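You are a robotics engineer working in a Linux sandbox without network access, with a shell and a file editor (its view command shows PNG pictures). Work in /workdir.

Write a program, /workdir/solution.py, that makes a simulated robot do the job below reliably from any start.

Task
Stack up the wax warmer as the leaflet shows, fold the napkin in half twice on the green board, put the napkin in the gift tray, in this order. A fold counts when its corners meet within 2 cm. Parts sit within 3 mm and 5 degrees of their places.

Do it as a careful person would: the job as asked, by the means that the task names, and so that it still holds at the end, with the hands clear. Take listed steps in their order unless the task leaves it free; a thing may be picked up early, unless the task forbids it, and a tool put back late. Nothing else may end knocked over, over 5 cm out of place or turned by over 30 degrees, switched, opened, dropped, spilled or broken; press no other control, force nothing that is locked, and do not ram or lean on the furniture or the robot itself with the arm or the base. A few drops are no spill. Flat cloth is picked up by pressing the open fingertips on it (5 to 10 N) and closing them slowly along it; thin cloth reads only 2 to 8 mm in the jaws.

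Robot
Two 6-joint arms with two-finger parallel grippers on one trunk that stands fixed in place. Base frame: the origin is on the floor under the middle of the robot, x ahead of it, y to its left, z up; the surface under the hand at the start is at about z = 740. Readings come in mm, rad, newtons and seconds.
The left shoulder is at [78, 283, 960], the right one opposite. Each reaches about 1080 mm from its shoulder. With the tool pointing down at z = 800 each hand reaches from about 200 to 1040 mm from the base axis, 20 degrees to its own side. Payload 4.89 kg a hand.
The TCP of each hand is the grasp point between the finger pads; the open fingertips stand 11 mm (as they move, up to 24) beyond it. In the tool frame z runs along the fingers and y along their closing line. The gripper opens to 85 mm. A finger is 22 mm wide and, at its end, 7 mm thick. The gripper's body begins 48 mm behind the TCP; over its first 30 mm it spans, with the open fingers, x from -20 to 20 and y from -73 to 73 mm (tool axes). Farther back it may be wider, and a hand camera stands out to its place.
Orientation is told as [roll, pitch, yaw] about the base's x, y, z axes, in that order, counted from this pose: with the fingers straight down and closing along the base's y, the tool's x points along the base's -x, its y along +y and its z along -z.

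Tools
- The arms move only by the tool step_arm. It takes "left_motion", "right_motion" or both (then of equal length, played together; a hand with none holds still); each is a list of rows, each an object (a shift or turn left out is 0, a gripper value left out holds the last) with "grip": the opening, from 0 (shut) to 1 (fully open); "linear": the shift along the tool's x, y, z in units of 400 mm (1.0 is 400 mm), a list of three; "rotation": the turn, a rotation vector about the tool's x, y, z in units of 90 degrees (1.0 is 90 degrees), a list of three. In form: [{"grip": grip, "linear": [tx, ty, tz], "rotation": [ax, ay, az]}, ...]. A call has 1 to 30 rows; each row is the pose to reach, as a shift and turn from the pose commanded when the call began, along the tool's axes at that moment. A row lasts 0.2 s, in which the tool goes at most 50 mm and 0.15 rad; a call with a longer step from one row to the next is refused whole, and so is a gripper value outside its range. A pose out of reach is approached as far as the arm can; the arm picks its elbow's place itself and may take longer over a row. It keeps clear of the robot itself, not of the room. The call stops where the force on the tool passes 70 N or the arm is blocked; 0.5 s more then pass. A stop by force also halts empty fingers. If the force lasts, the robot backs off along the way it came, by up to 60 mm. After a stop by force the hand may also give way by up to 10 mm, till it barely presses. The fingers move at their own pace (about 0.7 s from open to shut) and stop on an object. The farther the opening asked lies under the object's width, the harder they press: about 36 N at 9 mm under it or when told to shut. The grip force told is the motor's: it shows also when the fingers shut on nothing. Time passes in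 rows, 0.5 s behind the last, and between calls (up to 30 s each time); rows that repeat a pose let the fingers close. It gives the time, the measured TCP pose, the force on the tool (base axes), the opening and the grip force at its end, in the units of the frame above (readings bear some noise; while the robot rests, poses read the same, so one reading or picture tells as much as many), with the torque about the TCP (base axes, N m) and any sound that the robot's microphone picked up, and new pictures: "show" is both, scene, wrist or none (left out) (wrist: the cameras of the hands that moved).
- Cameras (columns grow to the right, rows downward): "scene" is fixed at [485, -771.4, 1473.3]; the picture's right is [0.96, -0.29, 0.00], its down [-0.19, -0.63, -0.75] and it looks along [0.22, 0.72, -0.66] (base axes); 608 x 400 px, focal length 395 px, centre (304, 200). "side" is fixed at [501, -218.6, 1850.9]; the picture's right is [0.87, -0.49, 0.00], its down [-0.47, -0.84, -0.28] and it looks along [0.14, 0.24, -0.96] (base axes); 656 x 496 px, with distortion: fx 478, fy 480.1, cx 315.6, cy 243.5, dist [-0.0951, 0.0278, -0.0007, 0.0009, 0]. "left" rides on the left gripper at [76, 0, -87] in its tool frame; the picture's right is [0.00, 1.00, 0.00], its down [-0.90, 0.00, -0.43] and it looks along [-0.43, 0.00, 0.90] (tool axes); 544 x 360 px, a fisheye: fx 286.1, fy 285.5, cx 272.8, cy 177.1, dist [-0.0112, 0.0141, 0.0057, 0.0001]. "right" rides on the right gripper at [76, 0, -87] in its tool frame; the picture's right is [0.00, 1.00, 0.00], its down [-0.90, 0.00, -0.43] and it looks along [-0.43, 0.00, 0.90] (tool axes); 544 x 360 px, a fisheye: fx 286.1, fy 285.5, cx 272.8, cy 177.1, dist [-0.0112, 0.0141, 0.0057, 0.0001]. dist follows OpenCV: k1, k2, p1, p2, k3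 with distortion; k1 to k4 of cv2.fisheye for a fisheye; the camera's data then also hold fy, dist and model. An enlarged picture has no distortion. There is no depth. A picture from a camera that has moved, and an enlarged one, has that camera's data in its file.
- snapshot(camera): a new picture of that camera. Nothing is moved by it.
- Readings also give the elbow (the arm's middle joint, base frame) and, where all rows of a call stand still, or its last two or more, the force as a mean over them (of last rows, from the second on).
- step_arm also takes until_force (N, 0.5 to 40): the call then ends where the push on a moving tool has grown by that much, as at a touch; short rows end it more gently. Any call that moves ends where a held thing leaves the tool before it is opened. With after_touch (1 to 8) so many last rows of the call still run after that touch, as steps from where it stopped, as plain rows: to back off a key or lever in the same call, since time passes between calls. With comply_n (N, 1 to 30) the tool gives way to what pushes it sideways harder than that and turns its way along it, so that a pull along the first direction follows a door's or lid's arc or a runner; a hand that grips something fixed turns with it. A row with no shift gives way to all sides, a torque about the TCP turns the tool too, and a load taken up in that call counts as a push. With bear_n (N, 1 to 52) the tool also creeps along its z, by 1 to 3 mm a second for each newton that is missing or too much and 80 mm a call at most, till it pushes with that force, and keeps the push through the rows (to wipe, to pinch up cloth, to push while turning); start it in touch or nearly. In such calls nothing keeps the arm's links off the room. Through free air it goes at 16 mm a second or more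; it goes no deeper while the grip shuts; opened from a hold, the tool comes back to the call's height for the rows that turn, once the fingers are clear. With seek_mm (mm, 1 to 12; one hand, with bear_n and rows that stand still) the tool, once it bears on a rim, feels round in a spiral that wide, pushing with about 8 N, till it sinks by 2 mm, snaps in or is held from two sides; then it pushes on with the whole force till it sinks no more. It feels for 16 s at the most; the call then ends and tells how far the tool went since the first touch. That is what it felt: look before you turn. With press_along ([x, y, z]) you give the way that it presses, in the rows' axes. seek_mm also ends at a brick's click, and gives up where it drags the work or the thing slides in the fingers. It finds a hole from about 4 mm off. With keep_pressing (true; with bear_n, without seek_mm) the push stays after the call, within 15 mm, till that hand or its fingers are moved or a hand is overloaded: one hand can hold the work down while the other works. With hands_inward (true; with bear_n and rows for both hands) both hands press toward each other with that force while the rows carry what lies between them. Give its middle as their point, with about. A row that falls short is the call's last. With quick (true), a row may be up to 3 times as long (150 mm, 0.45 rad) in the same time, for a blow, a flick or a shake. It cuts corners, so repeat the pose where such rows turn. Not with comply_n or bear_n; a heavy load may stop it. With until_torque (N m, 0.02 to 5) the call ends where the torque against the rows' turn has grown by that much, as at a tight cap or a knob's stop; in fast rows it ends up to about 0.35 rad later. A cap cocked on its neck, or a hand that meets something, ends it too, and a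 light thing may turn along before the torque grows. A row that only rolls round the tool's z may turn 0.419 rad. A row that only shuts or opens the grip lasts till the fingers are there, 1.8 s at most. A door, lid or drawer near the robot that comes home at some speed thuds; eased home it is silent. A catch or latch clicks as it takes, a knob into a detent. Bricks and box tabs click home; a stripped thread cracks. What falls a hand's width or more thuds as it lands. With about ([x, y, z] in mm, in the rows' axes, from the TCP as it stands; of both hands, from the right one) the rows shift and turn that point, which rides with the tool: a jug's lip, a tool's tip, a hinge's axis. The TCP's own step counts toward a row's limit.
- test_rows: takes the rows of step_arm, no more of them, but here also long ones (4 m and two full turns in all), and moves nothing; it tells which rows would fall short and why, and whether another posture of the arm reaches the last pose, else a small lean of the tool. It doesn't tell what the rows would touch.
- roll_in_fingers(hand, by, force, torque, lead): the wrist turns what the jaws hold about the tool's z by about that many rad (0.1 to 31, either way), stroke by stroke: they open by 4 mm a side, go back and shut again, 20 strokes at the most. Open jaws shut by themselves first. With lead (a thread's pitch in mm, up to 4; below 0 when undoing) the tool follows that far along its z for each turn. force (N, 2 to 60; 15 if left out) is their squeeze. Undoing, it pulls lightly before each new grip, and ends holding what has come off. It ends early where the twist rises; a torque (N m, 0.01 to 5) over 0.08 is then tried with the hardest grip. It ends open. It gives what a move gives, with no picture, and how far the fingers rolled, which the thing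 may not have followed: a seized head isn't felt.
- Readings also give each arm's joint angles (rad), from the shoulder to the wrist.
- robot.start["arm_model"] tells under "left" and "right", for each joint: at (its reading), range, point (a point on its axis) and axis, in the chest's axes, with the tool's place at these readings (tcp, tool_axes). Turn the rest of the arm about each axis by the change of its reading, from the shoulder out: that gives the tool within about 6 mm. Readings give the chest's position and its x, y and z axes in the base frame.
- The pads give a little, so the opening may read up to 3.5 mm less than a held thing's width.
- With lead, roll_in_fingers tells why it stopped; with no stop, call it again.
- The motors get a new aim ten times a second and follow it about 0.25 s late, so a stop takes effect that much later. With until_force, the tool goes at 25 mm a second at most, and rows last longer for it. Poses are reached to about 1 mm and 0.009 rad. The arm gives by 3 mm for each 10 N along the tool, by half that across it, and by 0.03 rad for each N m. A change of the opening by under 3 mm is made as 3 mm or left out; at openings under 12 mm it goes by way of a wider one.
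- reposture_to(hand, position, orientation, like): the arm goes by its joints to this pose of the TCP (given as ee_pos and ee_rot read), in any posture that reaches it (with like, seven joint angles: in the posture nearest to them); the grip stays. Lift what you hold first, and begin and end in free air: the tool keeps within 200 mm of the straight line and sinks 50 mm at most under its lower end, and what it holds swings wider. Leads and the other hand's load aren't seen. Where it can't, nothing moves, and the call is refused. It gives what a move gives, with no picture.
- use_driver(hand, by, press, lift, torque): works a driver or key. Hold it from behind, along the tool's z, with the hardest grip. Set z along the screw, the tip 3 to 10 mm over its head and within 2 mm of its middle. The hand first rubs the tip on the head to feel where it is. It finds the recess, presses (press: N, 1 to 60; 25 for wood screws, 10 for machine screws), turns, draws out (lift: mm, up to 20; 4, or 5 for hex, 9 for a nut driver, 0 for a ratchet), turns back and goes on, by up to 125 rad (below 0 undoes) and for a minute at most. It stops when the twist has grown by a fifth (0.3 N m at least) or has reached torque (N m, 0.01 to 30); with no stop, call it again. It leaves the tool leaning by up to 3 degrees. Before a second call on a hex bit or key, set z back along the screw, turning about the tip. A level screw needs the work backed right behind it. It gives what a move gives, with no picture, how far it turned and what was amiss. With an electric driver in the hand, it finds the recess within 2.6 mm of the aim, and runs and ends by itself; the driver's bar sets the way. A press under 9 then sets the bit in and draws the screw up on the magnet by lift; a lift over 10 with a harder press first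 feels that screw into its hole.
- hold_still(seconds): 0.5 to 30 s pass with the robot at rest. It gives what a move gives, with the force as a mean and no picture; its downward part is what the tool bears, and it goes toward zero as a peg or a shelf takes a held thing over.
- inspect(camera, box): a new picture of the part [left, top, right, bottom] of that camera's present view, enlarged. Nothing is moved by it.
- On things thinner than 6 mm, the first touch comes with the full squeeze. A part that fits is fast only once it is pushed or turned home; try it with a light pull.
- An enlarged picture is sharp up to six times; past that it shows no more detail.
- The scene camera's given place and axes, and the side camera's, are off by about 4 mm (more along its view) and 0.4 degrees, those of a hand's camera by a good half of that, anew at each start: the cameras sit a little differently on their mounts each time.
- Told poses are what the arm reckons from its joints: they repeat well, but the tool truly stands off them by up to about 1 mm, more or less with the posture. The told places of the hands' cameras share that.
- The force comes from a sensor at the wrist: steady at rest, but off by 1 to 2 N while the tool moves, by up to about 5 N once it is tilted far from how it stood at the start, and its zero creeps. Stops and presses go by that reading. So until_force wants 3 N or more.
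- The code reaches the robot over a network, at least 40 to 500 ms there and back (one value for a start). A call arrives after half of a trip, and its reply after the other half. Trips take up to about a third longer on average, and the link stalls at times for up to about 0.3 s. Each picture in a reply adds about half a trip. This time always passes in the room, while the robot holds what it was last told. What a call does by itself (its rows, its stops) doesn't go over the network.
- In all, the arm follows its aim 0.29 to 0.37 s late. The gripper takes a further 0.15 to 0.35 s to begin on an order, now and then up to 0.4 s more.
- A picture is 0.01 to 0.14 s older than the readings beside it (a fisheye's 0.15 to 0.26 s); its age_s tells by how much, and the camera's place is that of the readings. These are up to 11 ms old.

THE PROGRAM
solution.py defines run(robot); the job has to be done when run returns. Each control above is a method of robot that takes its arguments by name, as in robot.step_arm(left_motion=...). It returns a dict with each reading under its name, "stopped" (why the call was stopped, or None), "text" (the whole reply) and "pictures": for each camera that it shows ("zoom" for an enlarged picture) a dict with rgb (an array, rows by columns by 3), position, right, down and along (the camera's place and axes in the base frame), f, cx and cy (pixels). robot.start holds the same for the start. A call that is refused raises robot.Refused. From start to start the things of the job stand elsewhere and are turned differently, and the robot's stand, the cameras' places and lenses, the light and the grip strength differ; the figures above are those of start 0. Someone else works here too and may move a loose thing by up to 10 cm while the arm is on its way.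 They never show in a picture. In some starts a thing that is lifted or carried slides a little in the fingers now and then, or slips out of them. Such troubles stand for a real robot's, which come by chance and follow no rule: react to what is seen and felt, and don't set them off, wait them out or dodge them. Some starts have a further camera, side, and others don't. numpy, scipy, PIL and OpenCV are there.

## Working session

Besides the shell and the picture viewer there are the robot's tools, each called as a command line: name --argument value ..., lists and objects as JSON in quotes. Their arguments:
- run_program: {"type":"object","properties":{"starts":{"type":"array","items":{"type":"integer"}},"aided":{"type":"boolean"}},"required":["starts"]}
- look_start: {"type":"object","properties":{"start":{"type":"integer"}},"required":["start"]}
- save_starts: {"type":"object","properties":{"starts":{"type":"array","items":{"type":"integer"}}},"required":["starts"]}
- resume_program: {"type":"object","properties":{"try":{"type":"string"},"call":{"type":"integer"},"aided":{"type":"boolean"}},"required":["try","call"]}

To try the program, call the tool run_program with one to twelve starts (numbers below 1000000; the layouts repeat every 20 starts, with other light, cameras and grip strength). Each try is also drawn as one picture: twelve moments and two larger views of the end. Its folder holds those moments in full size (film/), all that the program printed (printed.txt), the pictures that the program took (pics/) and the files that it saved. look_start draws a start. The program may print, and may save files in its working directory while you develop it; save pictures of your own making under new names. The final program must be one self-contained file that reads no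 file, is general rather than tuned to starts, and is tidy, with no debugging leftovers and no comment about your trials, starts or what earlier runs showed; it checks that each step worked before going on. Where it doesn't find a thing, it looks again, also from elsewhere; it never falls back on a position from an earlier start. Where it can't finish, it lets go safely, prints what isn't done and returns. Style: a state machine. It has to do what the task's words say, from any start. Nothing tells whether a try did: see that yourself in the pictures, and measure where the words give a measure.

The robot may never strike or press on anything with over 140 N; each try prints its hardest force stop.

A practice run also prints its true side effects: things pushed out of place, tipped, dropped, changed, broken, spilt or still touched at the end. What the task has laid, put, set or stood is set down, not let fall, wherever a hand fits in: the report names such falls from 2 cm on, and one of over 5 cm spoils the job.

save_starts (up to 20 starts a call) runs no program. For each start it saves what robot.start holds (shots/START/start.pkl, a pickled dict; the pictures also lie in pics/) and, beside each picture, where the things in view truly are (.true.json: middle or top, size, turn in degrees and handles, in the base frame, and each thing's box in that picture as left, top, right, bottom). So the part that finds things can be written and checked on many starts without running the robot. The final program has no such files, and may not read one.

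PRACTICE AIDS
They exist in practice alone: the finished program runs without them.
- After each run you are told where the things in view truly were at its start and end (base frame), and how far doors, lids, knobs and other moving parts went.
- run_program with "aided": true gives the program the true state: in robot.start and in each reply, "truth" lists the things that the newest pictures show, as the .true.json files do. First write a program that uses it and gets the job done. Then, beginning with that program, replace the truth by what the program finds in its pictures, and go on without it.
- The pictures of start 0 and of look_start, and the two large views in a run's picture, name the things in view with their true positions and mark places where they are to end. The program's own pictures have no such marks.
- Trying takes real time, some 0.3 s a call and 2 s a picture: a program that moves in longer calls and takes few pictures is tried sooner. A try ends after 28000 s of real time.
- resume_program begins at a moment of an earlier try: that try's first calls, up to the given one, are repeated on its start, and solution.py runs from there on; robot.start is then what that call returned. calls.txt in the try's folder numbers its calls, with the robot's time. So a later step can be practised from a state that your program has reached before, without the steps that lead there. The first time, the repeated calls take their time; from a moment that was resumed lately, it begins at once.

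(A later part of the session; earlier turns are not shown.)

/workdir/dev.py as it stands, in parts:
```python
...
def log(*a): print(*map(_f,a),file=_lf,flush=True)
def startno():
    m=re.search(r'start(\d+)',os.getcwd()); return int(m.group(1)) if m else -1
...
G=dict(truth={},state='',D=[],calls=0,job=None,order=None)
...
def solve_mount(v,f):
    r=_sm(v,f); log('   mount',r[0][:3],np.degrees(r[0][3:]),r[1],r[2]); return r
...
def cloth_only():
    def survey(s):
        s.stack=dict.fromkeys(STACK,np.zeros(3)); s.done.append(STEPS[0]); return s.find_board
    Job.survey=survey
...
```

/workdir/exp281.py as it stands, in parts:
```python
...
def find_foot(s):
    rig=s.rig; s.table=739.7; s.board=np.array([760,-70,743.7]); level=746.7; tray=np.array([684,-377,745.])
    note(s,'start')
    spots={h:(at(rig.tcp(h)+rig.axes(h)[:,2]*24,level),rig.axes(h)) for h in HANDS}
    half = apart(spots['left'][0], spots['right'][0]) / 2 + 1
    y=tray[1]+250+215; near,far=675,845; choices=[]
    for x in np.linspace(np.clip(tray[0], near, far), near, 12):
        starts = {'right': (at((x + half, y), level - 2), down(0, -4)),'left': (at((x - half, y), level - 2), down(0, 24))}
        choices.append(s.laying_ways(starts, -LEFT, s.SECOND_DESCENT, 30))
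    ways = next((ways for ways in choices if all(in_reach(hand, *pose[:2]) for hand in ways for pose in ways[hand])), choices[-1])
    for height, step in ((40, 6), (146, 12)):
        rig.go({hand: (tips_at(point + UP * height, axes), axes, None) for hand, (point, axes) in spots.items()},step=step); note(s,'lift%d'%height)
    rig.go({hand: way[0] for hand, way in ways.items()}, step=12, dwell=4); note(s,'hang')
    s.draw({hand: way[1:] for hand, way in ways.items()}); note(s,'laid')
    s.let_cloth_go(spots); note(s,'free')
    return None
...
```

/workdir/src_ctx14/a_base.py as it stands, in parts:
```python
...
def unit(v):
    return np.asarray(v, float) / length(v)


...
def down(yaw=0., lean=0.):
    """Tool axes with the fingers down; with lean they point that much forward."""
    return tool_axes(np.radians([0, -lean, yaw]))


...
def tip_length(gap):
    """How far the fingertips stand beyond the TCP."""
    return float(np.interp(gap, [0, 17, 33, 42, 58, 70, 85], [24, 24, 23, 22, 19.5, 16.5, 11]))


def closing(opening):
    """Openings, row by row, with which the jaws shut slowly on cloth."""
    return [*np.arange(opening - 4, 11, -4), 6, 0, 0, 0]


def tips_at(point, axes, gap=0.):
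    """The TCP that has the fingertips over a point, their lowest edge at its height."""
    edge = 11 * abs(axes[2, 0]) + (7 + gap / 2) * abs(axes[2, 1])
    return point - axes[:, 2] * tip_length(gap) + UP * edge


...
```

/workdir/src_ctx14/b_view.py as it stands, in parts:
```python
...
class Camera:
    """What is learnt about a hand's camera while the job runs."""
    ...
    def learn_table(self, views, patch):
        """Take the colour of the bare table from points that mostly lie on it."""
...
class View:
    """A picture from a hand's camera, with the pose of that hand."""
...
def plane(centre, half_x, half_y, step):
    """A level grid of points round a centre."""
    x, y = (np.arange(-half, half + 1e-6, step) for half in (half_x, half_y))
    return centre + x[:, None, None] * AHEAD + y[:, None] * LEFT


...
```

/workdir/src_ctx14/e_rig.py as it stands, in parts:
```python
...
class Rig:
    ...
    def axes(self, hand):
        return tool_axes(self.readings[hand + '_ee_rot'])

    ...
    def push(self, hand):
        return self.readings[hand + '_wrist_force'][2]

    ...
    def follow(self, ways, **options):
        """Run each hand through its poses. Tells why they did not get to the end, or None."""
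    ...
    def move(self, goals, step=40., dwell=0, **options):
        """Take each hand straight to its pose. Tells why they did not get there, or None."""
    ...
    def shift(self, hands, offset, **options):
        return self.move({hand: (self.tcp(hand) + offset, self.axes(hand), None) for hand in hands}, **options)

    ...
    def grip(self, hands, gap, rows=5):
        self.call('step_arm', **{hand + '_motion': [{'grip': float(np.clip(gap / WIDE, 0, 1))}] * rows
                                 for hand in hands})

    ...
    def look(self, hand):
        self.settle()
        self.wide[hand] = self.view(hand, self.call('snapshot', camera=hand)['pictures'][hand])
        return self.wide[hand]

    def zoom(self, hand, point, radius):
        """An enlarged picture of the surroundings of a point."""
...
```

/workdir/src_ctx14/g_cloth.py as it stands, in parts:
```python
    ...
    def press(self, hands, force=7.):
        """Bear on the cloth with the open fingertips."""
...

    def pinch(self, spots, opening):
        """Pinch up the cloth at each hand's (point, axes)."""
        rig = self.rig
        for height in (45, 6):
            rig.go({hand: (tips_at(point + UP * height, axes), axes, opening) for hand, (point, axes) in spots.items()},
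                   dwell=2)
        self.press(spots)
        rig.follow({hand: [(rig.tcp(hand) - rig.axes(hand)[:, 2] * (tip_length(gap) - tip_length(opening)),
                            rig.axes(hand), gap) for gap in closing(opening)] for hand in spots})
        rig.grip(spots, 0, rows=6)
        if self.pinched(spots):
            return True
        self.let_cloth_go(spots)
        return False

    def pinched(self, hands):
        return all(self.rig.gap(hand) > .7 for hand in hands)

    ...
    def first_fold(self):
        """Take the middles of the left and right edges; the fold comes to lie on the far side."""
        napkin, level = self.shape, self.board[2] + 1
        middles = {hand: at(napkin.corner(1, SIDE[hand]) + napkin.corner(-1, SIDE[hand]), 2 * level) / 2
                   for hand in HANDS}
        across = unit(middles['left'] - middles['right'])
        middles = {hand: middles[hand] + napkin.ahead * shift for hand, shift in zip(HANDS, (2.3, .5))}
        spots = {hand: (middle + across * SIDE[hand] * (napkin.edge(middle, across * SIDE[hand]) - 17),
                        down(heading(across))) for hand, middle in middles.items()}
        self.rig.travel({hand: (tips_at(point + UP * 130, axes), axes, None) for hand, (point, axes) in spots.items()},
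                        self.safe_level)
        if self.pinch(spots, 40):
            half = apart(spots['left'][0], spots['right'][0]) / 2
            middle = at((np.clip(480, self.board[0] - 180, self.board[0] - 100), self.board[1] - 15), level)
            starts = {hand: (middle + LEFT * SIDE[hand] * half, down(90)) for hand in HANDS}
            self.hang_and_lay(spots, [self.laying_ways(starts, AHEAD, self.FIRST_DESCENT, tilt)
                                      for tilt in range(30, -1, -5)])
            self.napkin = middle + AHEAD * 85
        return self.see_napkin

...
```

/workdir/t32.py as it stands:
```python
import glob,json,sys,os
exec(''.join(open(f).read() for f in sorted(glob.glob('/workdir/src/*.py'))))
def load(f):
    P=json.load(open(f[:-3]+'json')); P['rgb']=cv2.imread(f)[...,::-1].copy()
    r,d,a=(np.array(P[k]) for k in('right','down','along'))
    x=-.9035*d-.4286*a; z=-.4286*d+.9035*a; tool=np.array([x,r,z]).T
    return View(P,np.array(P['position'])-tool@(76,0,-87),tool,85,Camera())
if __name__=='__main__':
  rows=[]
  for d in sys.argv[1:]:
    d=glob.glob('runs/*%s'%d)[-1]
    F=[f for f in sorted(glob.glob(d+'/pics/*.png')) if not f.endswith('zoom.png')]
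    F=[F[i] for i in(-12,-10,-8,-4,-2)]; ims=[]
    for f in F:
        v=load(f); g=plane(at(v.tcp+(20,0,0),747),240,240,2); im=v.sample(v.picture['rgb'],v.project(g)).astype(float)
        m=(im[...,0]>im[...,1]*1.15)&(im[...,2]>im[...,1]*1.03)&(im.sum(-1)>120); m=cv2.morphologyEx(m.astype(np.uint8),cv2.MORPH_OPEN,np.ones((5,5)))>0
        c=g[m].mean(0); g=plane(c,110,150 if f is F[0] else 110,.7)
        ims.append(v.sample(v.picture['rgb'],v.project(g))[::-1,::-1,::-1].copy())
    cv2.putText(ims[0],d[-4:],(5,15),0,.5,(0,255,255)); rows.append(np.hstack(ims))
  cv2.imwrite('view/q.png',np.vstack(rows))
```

```bash
cd /workdir && cat > t34.py <<'E'
exec(open('t32.py').read().split("if __name__")[0])
import pickle
def load(f,cam):
    P=json.load(open(f[:-3]+'json')); P['rgb']=cv2.imread(f)[...,::-1].copy(); return P
d=glob.glob('runs/'+sys.argv[1])[-1]; foot=np.array(eval(sys.argv[2]),float)
Z=sorted(glob.glob(d+'/pics/*zoom.png'))[:4]; W=sorted(glob.glob(d+'/pics/*_left.png'))[1:7]
cam=Camera(); V=[]
for f,yaw in zip(Z,(0,-80,80,0)):
    P=load(f,cam); tool=down(yaw); V.append(View(P,np.array(P['position'])-tool@(76,0,-87),tool,85,cam))
m,ft,mis=solve_mount(V,foot); print(m,ft,mis)
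VW=[]
for f,lean in zip(W,(-10,-10,-10,0,0,0)):
    P=load(f,cam); tool=down(0,lean); VW.append(View(P,np.array(P['position'])-tool@(76,0,-87),tool,85,cam))
cam.learn_table(VW,plane(at((730,370),740),180,180,6)); print(cam.table_colour)
pickle.dump((m,cam.table_colour),open('cam_%s.pkl'%d[-4:],'wb'))
E
python3 t34.py 116_start3022 "743,181,739.7"; python3 t34.py 113_start2010 "633,242,739.7"
python3 - <<'E'
p='/workdir/src/g_cloth.py'; s=open(p).read()
old=s[s.index("    def pinch(self"):s.index("    def pinched(self")]
new='''    def sweep_jaws(self, hands, openings):
        """Move the jaws with the fingertips staying on the cloth."""
        rig = self.rig
        rig.follow({hand: [(rig.tcp(hand) - rig.axes(hand)[:, 2] * (tip_length(gap) - tip_length(rig.gap(hand))),
                            rig.axes(hand), gap) for gap in openings] for hand in hands})

    def pinch(self, spots):
        """Pinch up the cloth at each hand's (point, axes). A pleat that is skimpy or bunched is spread out again."""
        rig, opening = self.rig, 40
        for height in (45, 6):
            rig.go({hand: (tips_at(point + UP * height, axes), axes, opening) for hand, (point, axes) in spots.items()},
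                   dwell=2)
        self.press(spots)
        self.sweep_jaws(spots, closing(opening))
        rig.grip(spots, 0, rows=6)
        if all(1.75 < rig.gap(hand) < 7.3 for hand in spots) or (self.attempt > 2 and self.pinched(spots)):
            return True
        self.sweep_jaws(spots, [*range(12, opening + 9, 4), opening + 8, opening + 8])
        rig.shift(spots, UP * 50, step=12)
        return False

'''
s=s.replace(old,new).replace("self.pinch(spots, 40)","self.pinch(spots)")
open(p,'w').write(s)
E
cat > solution.py <<'E'
import glob,sys
exec(''.join(open(f).read() for f in sorted(glob.glob('/workdir/src/*.py'))))
exec(open('/workdir/dev.py').read())
def find_foot(s):
    rig=s.rig; s.table=739.7; s.board=np.array([760,-70,743.7]); s.spread=np.array([283.,281.]); s.napkin=np.array([680,-80,745.])
    c=rig.cameras['left']; c.mount,c.table_colour=pickle.load(open('/workdir/cam_3022.pkl','rb'))
    s.stack=dict.fromkeys(STACK,np.zeros(3)); s.done.append(STEPS[0]); G['order']=[3,0,2,1]
    opening=40
    s.sweep_jaws(HANDS,[*range(12, opening + 9, 4), opening + 8, opening + 8]); log([(rig.gap(h),rig.push(h)) for h in HANDS])
    rig.shift(HANDS, UP * 50, step=12)
    rig.move({'right': (rig.tcp('right') + (0, -150, 100), down(), None),'left': (rig.tcp('left') + (0, 80, 100), down(), None)})
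    return s.find_tray
Job.find_foot=find_foot
E
```

```text
[-1.35862063e-01 -1.34964013e+00 -2.65430469e+00  4.55666395e-03
  1.79442779e-03  4.16631845e-04] [744.09929281 181.76548509 739.7       ] 0.9832232396493623
[ 0.13482942 -0.16280173  5.0659895 ]
[ 1.76659954e+00 -2.15647842e-01 -3.38154665e+00 -2.55425569e-03
 -5.95169635e-04  4.31841725e-04] [633.50846133 242.7009546  739.7       ] 2.2541127252111437
[ 0.14435303 -0.22381727  4.937554  ]
```

resume_program --try "116_start3022" --call 281 --aided true

```text
start 3022: the program ran to its end; ended at 657 s after 116 calls; force stops 0; side effects: none; picture: runs/119_start3022/film.png
truly, at the start (base frame, mm): warmer foot middle [743.0, 181.0, 750.0], turned 16.0 degrees; tealight cup middle [598.0, 156.0, 749.0], turned 165.0 degrees; tealight middle [848.0, 404.0, 756.0], turned -18.0 degrees; warmer sleeve middle [710.0, 287.0, 775.0], turned -91.0 degrees; copper collar middle [896.0, 222.0, 749.0], turned 101.0 degrees; melting dish middle [928.0, 312.0, 750.0], turned 38.0 degrees; wax tart middle [628.0, 260.0, 748.0], turned 148.0 degrees; pierced dome middle [624.0, 411.0, 760.0], turned 13.0 degrees; napkin middle [749.0, -82.0, 744.0], its own corners [[588.0, 46.0, 745.0], [619.0, -233.0, 745.0], [902.0, -206.0, 745.0], [870.0, 74.0, 745.0]], 100% lying open; green board top [760.0, -70.0, 744.0], turned -90.0 degrees; gift tray top [684.0, -377.0, 745.0], turned -92.0 degrees; wax tablet middle [755.0, 670.0, 789.0], turned -82.0 degrees; gift tray middle [684.0, -377.0, 751.0], turned -92.0 degrees; folded class t-shirt middle [802.0, 677.0, 771.0], turned -89.0 degrees; folded class t-shirt middle [794.0, 669.0, 750.0], turned -91.0 degrees
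truly, at the end (base frame, mm): warmer foot middle [743.0, 181.0, 750.0], turned 16.0 degrees; warmer sleeve middle [742.0, 181.0, 789.0], turned -91.0 degrees; copper collar middle [743.0, 180.0, 826.0], turned 101.0 degrees; melting dish middle [743.0, 181.0, 839.0], turned 38.0 degrees; pierced dome middle [744.0, 181.0, 863.0], turned 15.0 degrees; napkin middle [685.0, -377.0, 748.0], its own corners [[619.0, -302.0, 748.0], [621.0, -307.0, 746.0], [628.0, -305.0, 747.0], [627.0, -302.0, 748.0]], 27% lying open; green board top [760.0, -70.0, 744.0], turned -90.0 degrees; gift tray top [684.0, -377.0, 745.0], turned -92.0 degrees; gift tray middle [684.0, -377.0, 751.0], turned -92.0 degrees; wax tablet middle [755.0, 670.0, 789.0], turned -82.0 degrees
Done: stack the wax warmer
Done: fold the napkin twice
Done: put the napkin in the gift tray
```

```bash
cd /workdir && cat runs/119_start3022/log.txt | cut -c1-160; python3 t32.py 119_start3022; python3 -c "
import cv2; i=cv2.imread('view/q.png'); print(i.shape)"; tail -110 runs/113_start2010/calls.txt | head -40 | tr '\n' ';'
```

```text
[(47.9, 5.4), (48.3, 6.2)]
find_tray #0 t454 c3
   outline tray (687.1,-377.7,759.7) (217.0,201.1) -1.97
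see_napkin #0 t465 c12
   outline napkin (676.0,-81.3,745.7) (149.3,284.6) -4.32
F1 (-4,3) (-1,-1)
second_fold #0 t474 c19
GAP 2.10 2.40
see_napkin #1 t517 c36
   outline napkin (678.6,-74.8,745.7) (149.6,147.7) 1.22
REL see (-11,-2) (5,-8) (-4,-17) max 17 @-3
smooth_on_board #0 t524 c43
see_napkin #2 t555 c56
   outline napkin (685.4,-80.6,745.7) (147.7,146.5) -1.64
REL see (-9,-1) (1,-4) (-8,-12) max 14 @-6
to_tray #0 t568 c64
   outline tray (684.8,-377.3,759.7) (221.4,201.3) -1.85
GAP 2.40
REL x (-10,-1) (1,-5) (-8,-13) max 15 @4
check_tray #0 t608 c85
   outline napkin (679.6,-375.7,749.7) (147.9,144.2) -2.53
   outline tray (687.5,-377.1,749.7) (227.5,208.3) -1.85
REL che (-8,0) (1,-3) (-6,-5) max 9 @-302
check_tray #1 t645 c105
   outline napkin (684.9,-379.7,749.7) (145.8,144.7) -4.36
   outline tray (687.3,-378.1,749.7) (227.2,208.3) -1.91
REL che (-8,0) (1,-3) (-6,-5) max 9 @-302
END ['stack the wax warmer', 'fold the napkin twice', 'put the napkin in the gift tray'] 657.20 cpu 2.94
(315, 1689, 3)
250 400.1 s step_arm;251 402.0 s step_arm;252 403.7 s step_arm;253 405.2 s step_arm;254 408.7 s step_arm;255 410.2 s step_arm;256 413.7 s step_arm;257 414.9 s hold_still;258 414.9 s snapshot;259 416.3 s step_arm;260 417.4 s hold_still;261 417.5 s snapshot;262 421.6 s step_arm;263 423.7 s step_arm;264 426.5 s step_arm;265 428.8 s step_arm;266 430.1 s step_arm;267 431.8 s step_arm;268 433.5 s step_arm;269 435.2 s step_arm;270 436.9 s step_arm;271 438.6 s step_arm;272 449.5 s step_arm;273 451.4 s step_arm;274 453.7 s step_arm;275 456.5 s step_arm;276 461.1 s step_arm;277 466.8 s step_arm;278 468.7 s step_arm;279 470.4 s step_arm;280 472.3 s step_arm;281 474.4 s step_arm;282 475.3 s step_arm;283 476.4 s hold_still;284 476.5 s snapshot;285 477.9 s step_arm;286 479.0 s hold_still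;287 479.1 s snapshot;288 482.7 s step_arm;289 486.4 s step_arm;
```

View /workdir/view/q.png

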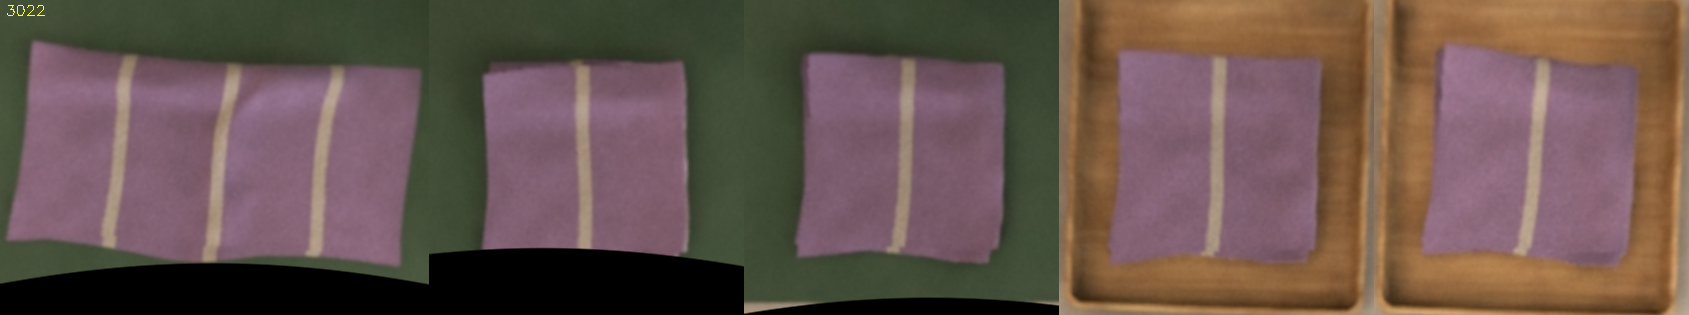

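```bash
cd /workdir && python3 - <<'E'
p='/workdir/src/g_cloth.py'; s=open(p).read()
old="""            rig.move({'right': (rig.tcp('right') + (0, -150, 100), down(), None),
                      'left': (rig.tcp('left') + (0, 80, 100), down(), None)})
"""
new="""        rig.move({'right': (rig.tcp('right') + (0, -150, 100), down(), None),
                  'left': (rig.tcp('left') + (0, 80, 100), down(), None)})
"""
assert old in s
open(p,'w').write(s.replace(old,new))
s=open('exp281.py').read()
s=s.replace("[760,-70,743.7]","[610,-20,743.7]").replace("[684,-377,745.]","[586,-322,745.]").replace("near,far=675,845","near,far=525,695")
open('solution.py','w').write(s)
E
```

```text
(no output)
```

resume_program --try "113_start2010" --call 273 --aided true

```text
start 2010: the program ran to its end; ended at 492 s after 33 calls; force stops 0; side effects: none; picture: runs/120_start2010/film.png
truly, at the start (base frame, mm): warmer foot middle [633.0, 242.0, 750.0], turned 112.0 degrees; tealight cup middle [524.0, 439.0, 749.0], turned -129.0 degrees; tealight middle [470.0, 275.0, 756.0], turned 38.0 degrees; warmer sleeve middle [775.0, 291.0, 775.0], turned -74.0 degrees; copper collar middle [683.0, 357.0, 749.0], turned -85.0 degrees; melting dish middle [802.0, 190.0, 750.0], turned 80.0 degrees; wax tart middle [647.0, 528.0, 748.0], turned 32.0 degrees; pierced dome middle [782.0, 395.0, 760.0], turned -149.0 degrees; napkin middle [598.0, -9.0, 744.0], its own corners [[453.0, 138.0, 745.0], [451.0, -144.0, 745.0], [735.0, -151.0, 745.0], [736.0, 131.0, 745.0]], 100% lying open; green board top [610.0, -20.0, 744.0], turned -90.0 degrees; gift tray top [586.0, -322.0, 745.0], turned -87.0 degrees; warmer leaflet middle [963.0, 255.0, 873.0],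 turned -91.0 degrees; gift tray middle [586.0, -322.0, 751.0], turned -87.0 degrees; wax tablet middle [605.0, 720.0, 789.0], turned -82.0 degrees
truly, at the end (base frame, mm): warmer foot middle [633.0, 242.0, 750.0], turned 112.0 degrees; tealight cup middle [633.0, 241.0, 758.0], turned -129.0 degrees; tealight middle [633.0, 242.0, 769.0], turned 37.0 degrees; warmer sleeve middle [633.0, 241.0, 789.0], turned -74.0 degrees; copper collar middle [633.0, 242.0, 826.0], turned -85.0 degrees; melting dish middle [634.0, 242.0, 839.0], turned 80.0 degrees; wax tart middle [635.0, 241.0, 849.0], turned 33.0 degrees; pierced dome middle [634.0, 241.0, 863.0], turned -149.0 degrees; napkin middle [586.0, -20.0, 748.0], its own corners [[508.0, 56.0, 745.0], [532.0, 44.0, 745.0], [541.0, 50.0, 745.0], [519.0, 56.0, 745.0]], 28% lying open; green board top [610.0, -20.0, 744.0], turned -90.0 degrees; gift tray top [586.0, -322.0, 745.0], turned -87.0 degrees; gift tray middle [586.0, -322.0, 751.0], turned -87.0 degrees; wax tablet middle [605.0, 720.0, 789.0], turned -82.0 degrees; folded class t-shirt middle [652.0, 727.0, 771.0], turned -89.0 degrees; folded class t-shirt middle [644.0, 719.0, 750.0], turned -91.0 degrees
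NOT DONE: stack the wax warmer
NOT DONE: fold the napkin twice
NOT DONE: put the napkin in the gift tray
```

```bash
cd /workdir; grep -v "^  f" runs/120_start2010/log.txt | cut -c1-260; python3 -c "
import cv2,numpy as np,glob
F=sorted(glob.glob('runs/120_start2010/pics/*_left.png'))[-6:];R=sorted(glob.glob('runs/120_start2010/pics/*_right.png'))[-6:]
a=[cv2.imread(f) for f in F];b=[cv2.imread(f) for f in R]
cv2.imwrite('view/q.png',np.vstack([np.hstack(a[:3]),np.hstack(b[:3]),np.hstack(b[3:6])]))"
```

```text
start left (508.2,-34.0,771.8) (-0.1,0.9,4.1) 4.70 right (641.3,-36.9,769.4) (-1.1,-0.1,6.0) 1.90 [[508.0, 98.0, 745.0], [518.0, -156.0, 746.0], [517.0, -154.0, 745.0], [515.0, 93.0, 745.0]]
lift40 left (508.0,-33.1,810.1) (0.8,0.3,-2.3) 4.30 right (641.4,-37.7,807.9) (-0.8,0.0,-0.3) 1.90 [[504.0, 82.0, 745.0], [520.0, -143.0, 746.0], [519.0, -140.0, 745.0], [512.0, 78.0, 745.0]]
lift146 left (508.5,-34.1,918.8) (0.0,0.4,-2.0) 4.30 right (640.9,-37.0,917.8) (-0.7,0.1,0.0) 1.90 [[501.0, -26.0, 767.0], [530.0, -44.0, 771.0], [526.0, -43.0, 769.0], [510.0, -28.0, 766.0]]
hang left (514.5,131.2,910.9) (1.8,0.5,-2.7) 4.00 right (650.4,131.6,909.9) (-1.8,-1.5,-0.5) 1.90 [[506.0, 153.0, 767.0], [528.0, 140.0, 765.0], [534.0, 140.0, 764.0], [519.0, 152.0, 762.0]]
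laid left (514.7,-82.8,780.8) (1.5,1.1,-3.0) 4.00 right (649.8,-83.9,779.4) (-1.1,-1.8,-0.4) 1.90 [[508.0, 56.0, 745.0], [532.0, 44.0, 745.0], [541.0, 50.0, 745.0], [520.0, 56.0, 745.0]]
free left (514.8,-82.8,847.7) (0.3,1.0,-3.7) 34.10 right (649.4,-84.1,846.0) (-0.8,-1.9,-0.3) 34.40 [[508.0, 56.0, 745.0], [532.0, 44.0, 745.0], [541.0, 50.0, 745.0], [519.0, 56.0, 745.0]]
END None None cpu 1.67
```

View /workdir/view/q.png

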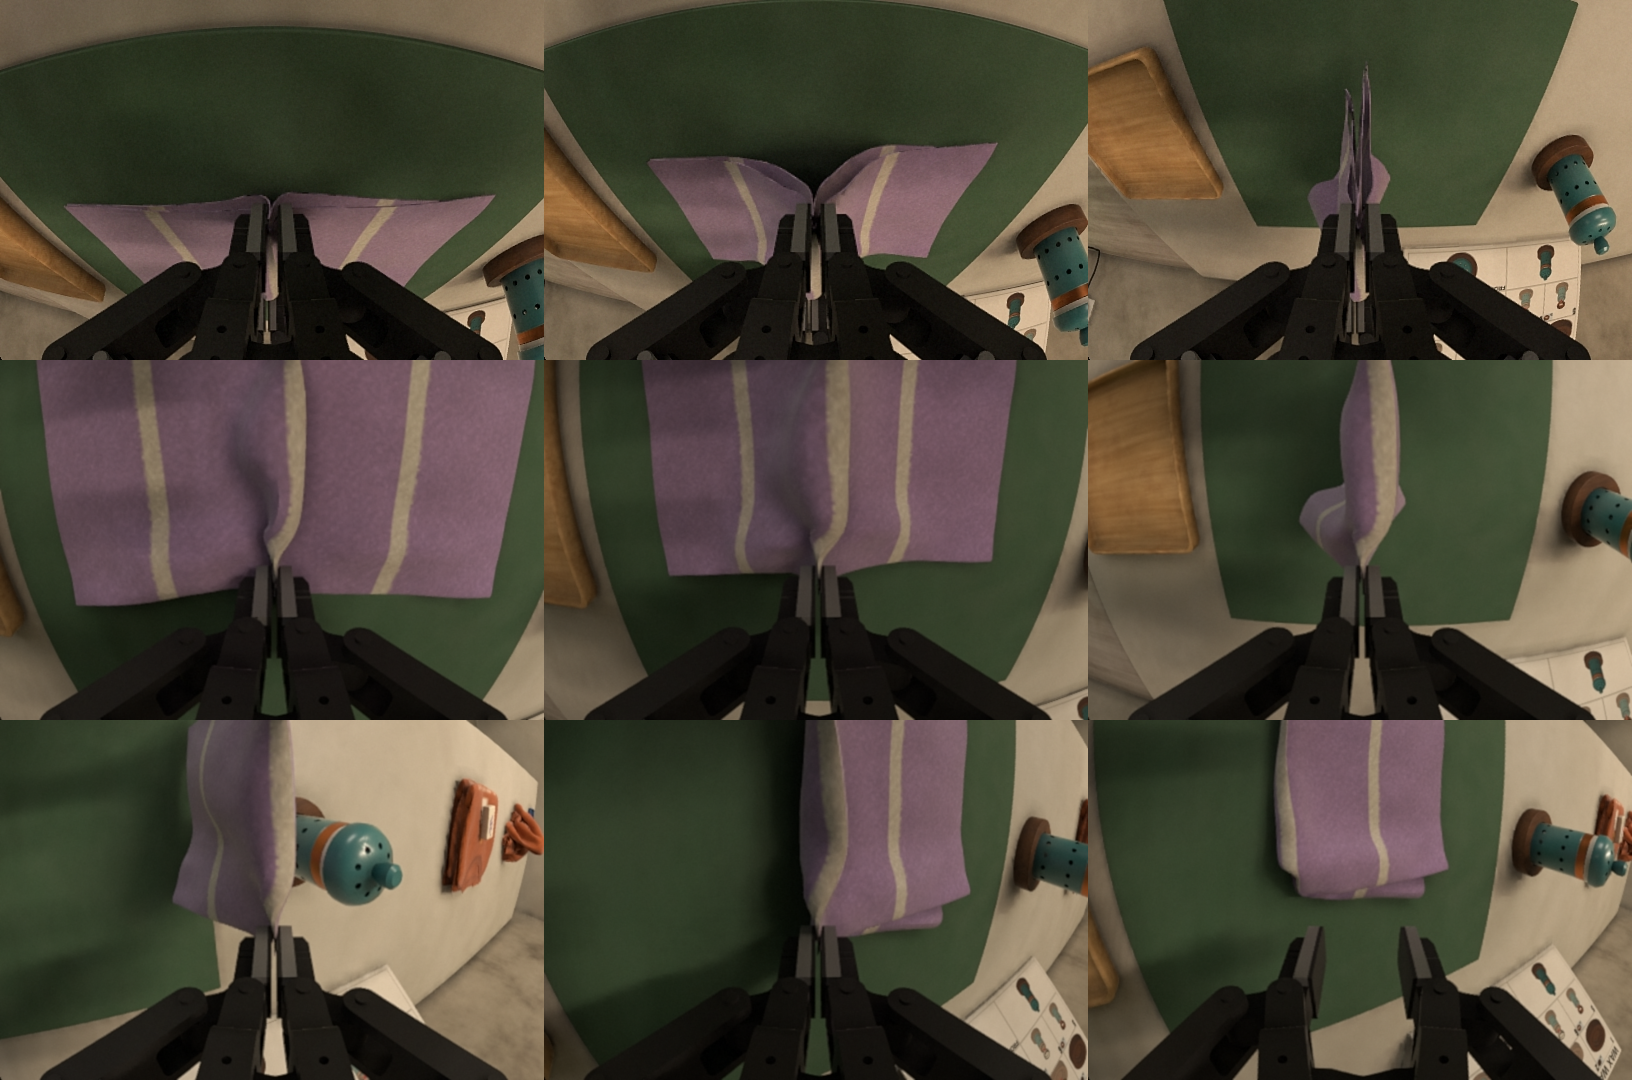

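```bash
cd /workdir && cat > solution.py <<'E'
import glob,sys
exec(''.join(open(f).read() for f in sorted(glob.glob('/workdir/src/*.py'))))
exec(open('/workdir/dev.py').read())
cloth_only()
OFF={0:(0,0),1:(3,0),2:(-3,0),3:(0,3),4:(0,-3),5:(2,-2),6:(-2,2),7:(0,0),8:(4,4),9:(-4,-4),10:(0,0),11:(1.5,0)}[startno()%12]
def mirror(s,tag):
    rig=s.rig; st=G['state']; G['state']=tag
    for h in HANDS: rig.look(h)
    G['state']=st
    tips={h:rig.tcp(h)+rig.axes(h)[:,2]*24 for h in HANDS}; a=unit(at(tips['right']-tips['left'],0)); b=np.cross(UP,a)
    C=np.array(G['truth']['napkin']['own_corners'],float)[G['order']]-tips['left']
    log('MIR',tag,*[np.array([(C[j]-C[i])@a,(C[j]+C[i])@b]) for i,j in ((0,2),(1,3))])
_pp=Job.pinch
def pinch(s,spots):
    second=G['state'].startswith('second')
    if second and not s.attempt:
        log('OFF far,near',OFF)
        for h,o in zip(('right','left'),OFF): spots[h]=(spots[h][0]+LEFT*o,spots[h][1])
    r=_pp(s,spots)
    if r and second:
        mirror(s,'pinched')
        s.rig.go({hand: (tips_at(point + UP * 40, axes), axes, None) for hand, (point, axes) in spots.items()},step=6)
        mirror(s,'lifted')
    return r
Job.pinch=pinch
E
```

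```text
(no output)
```

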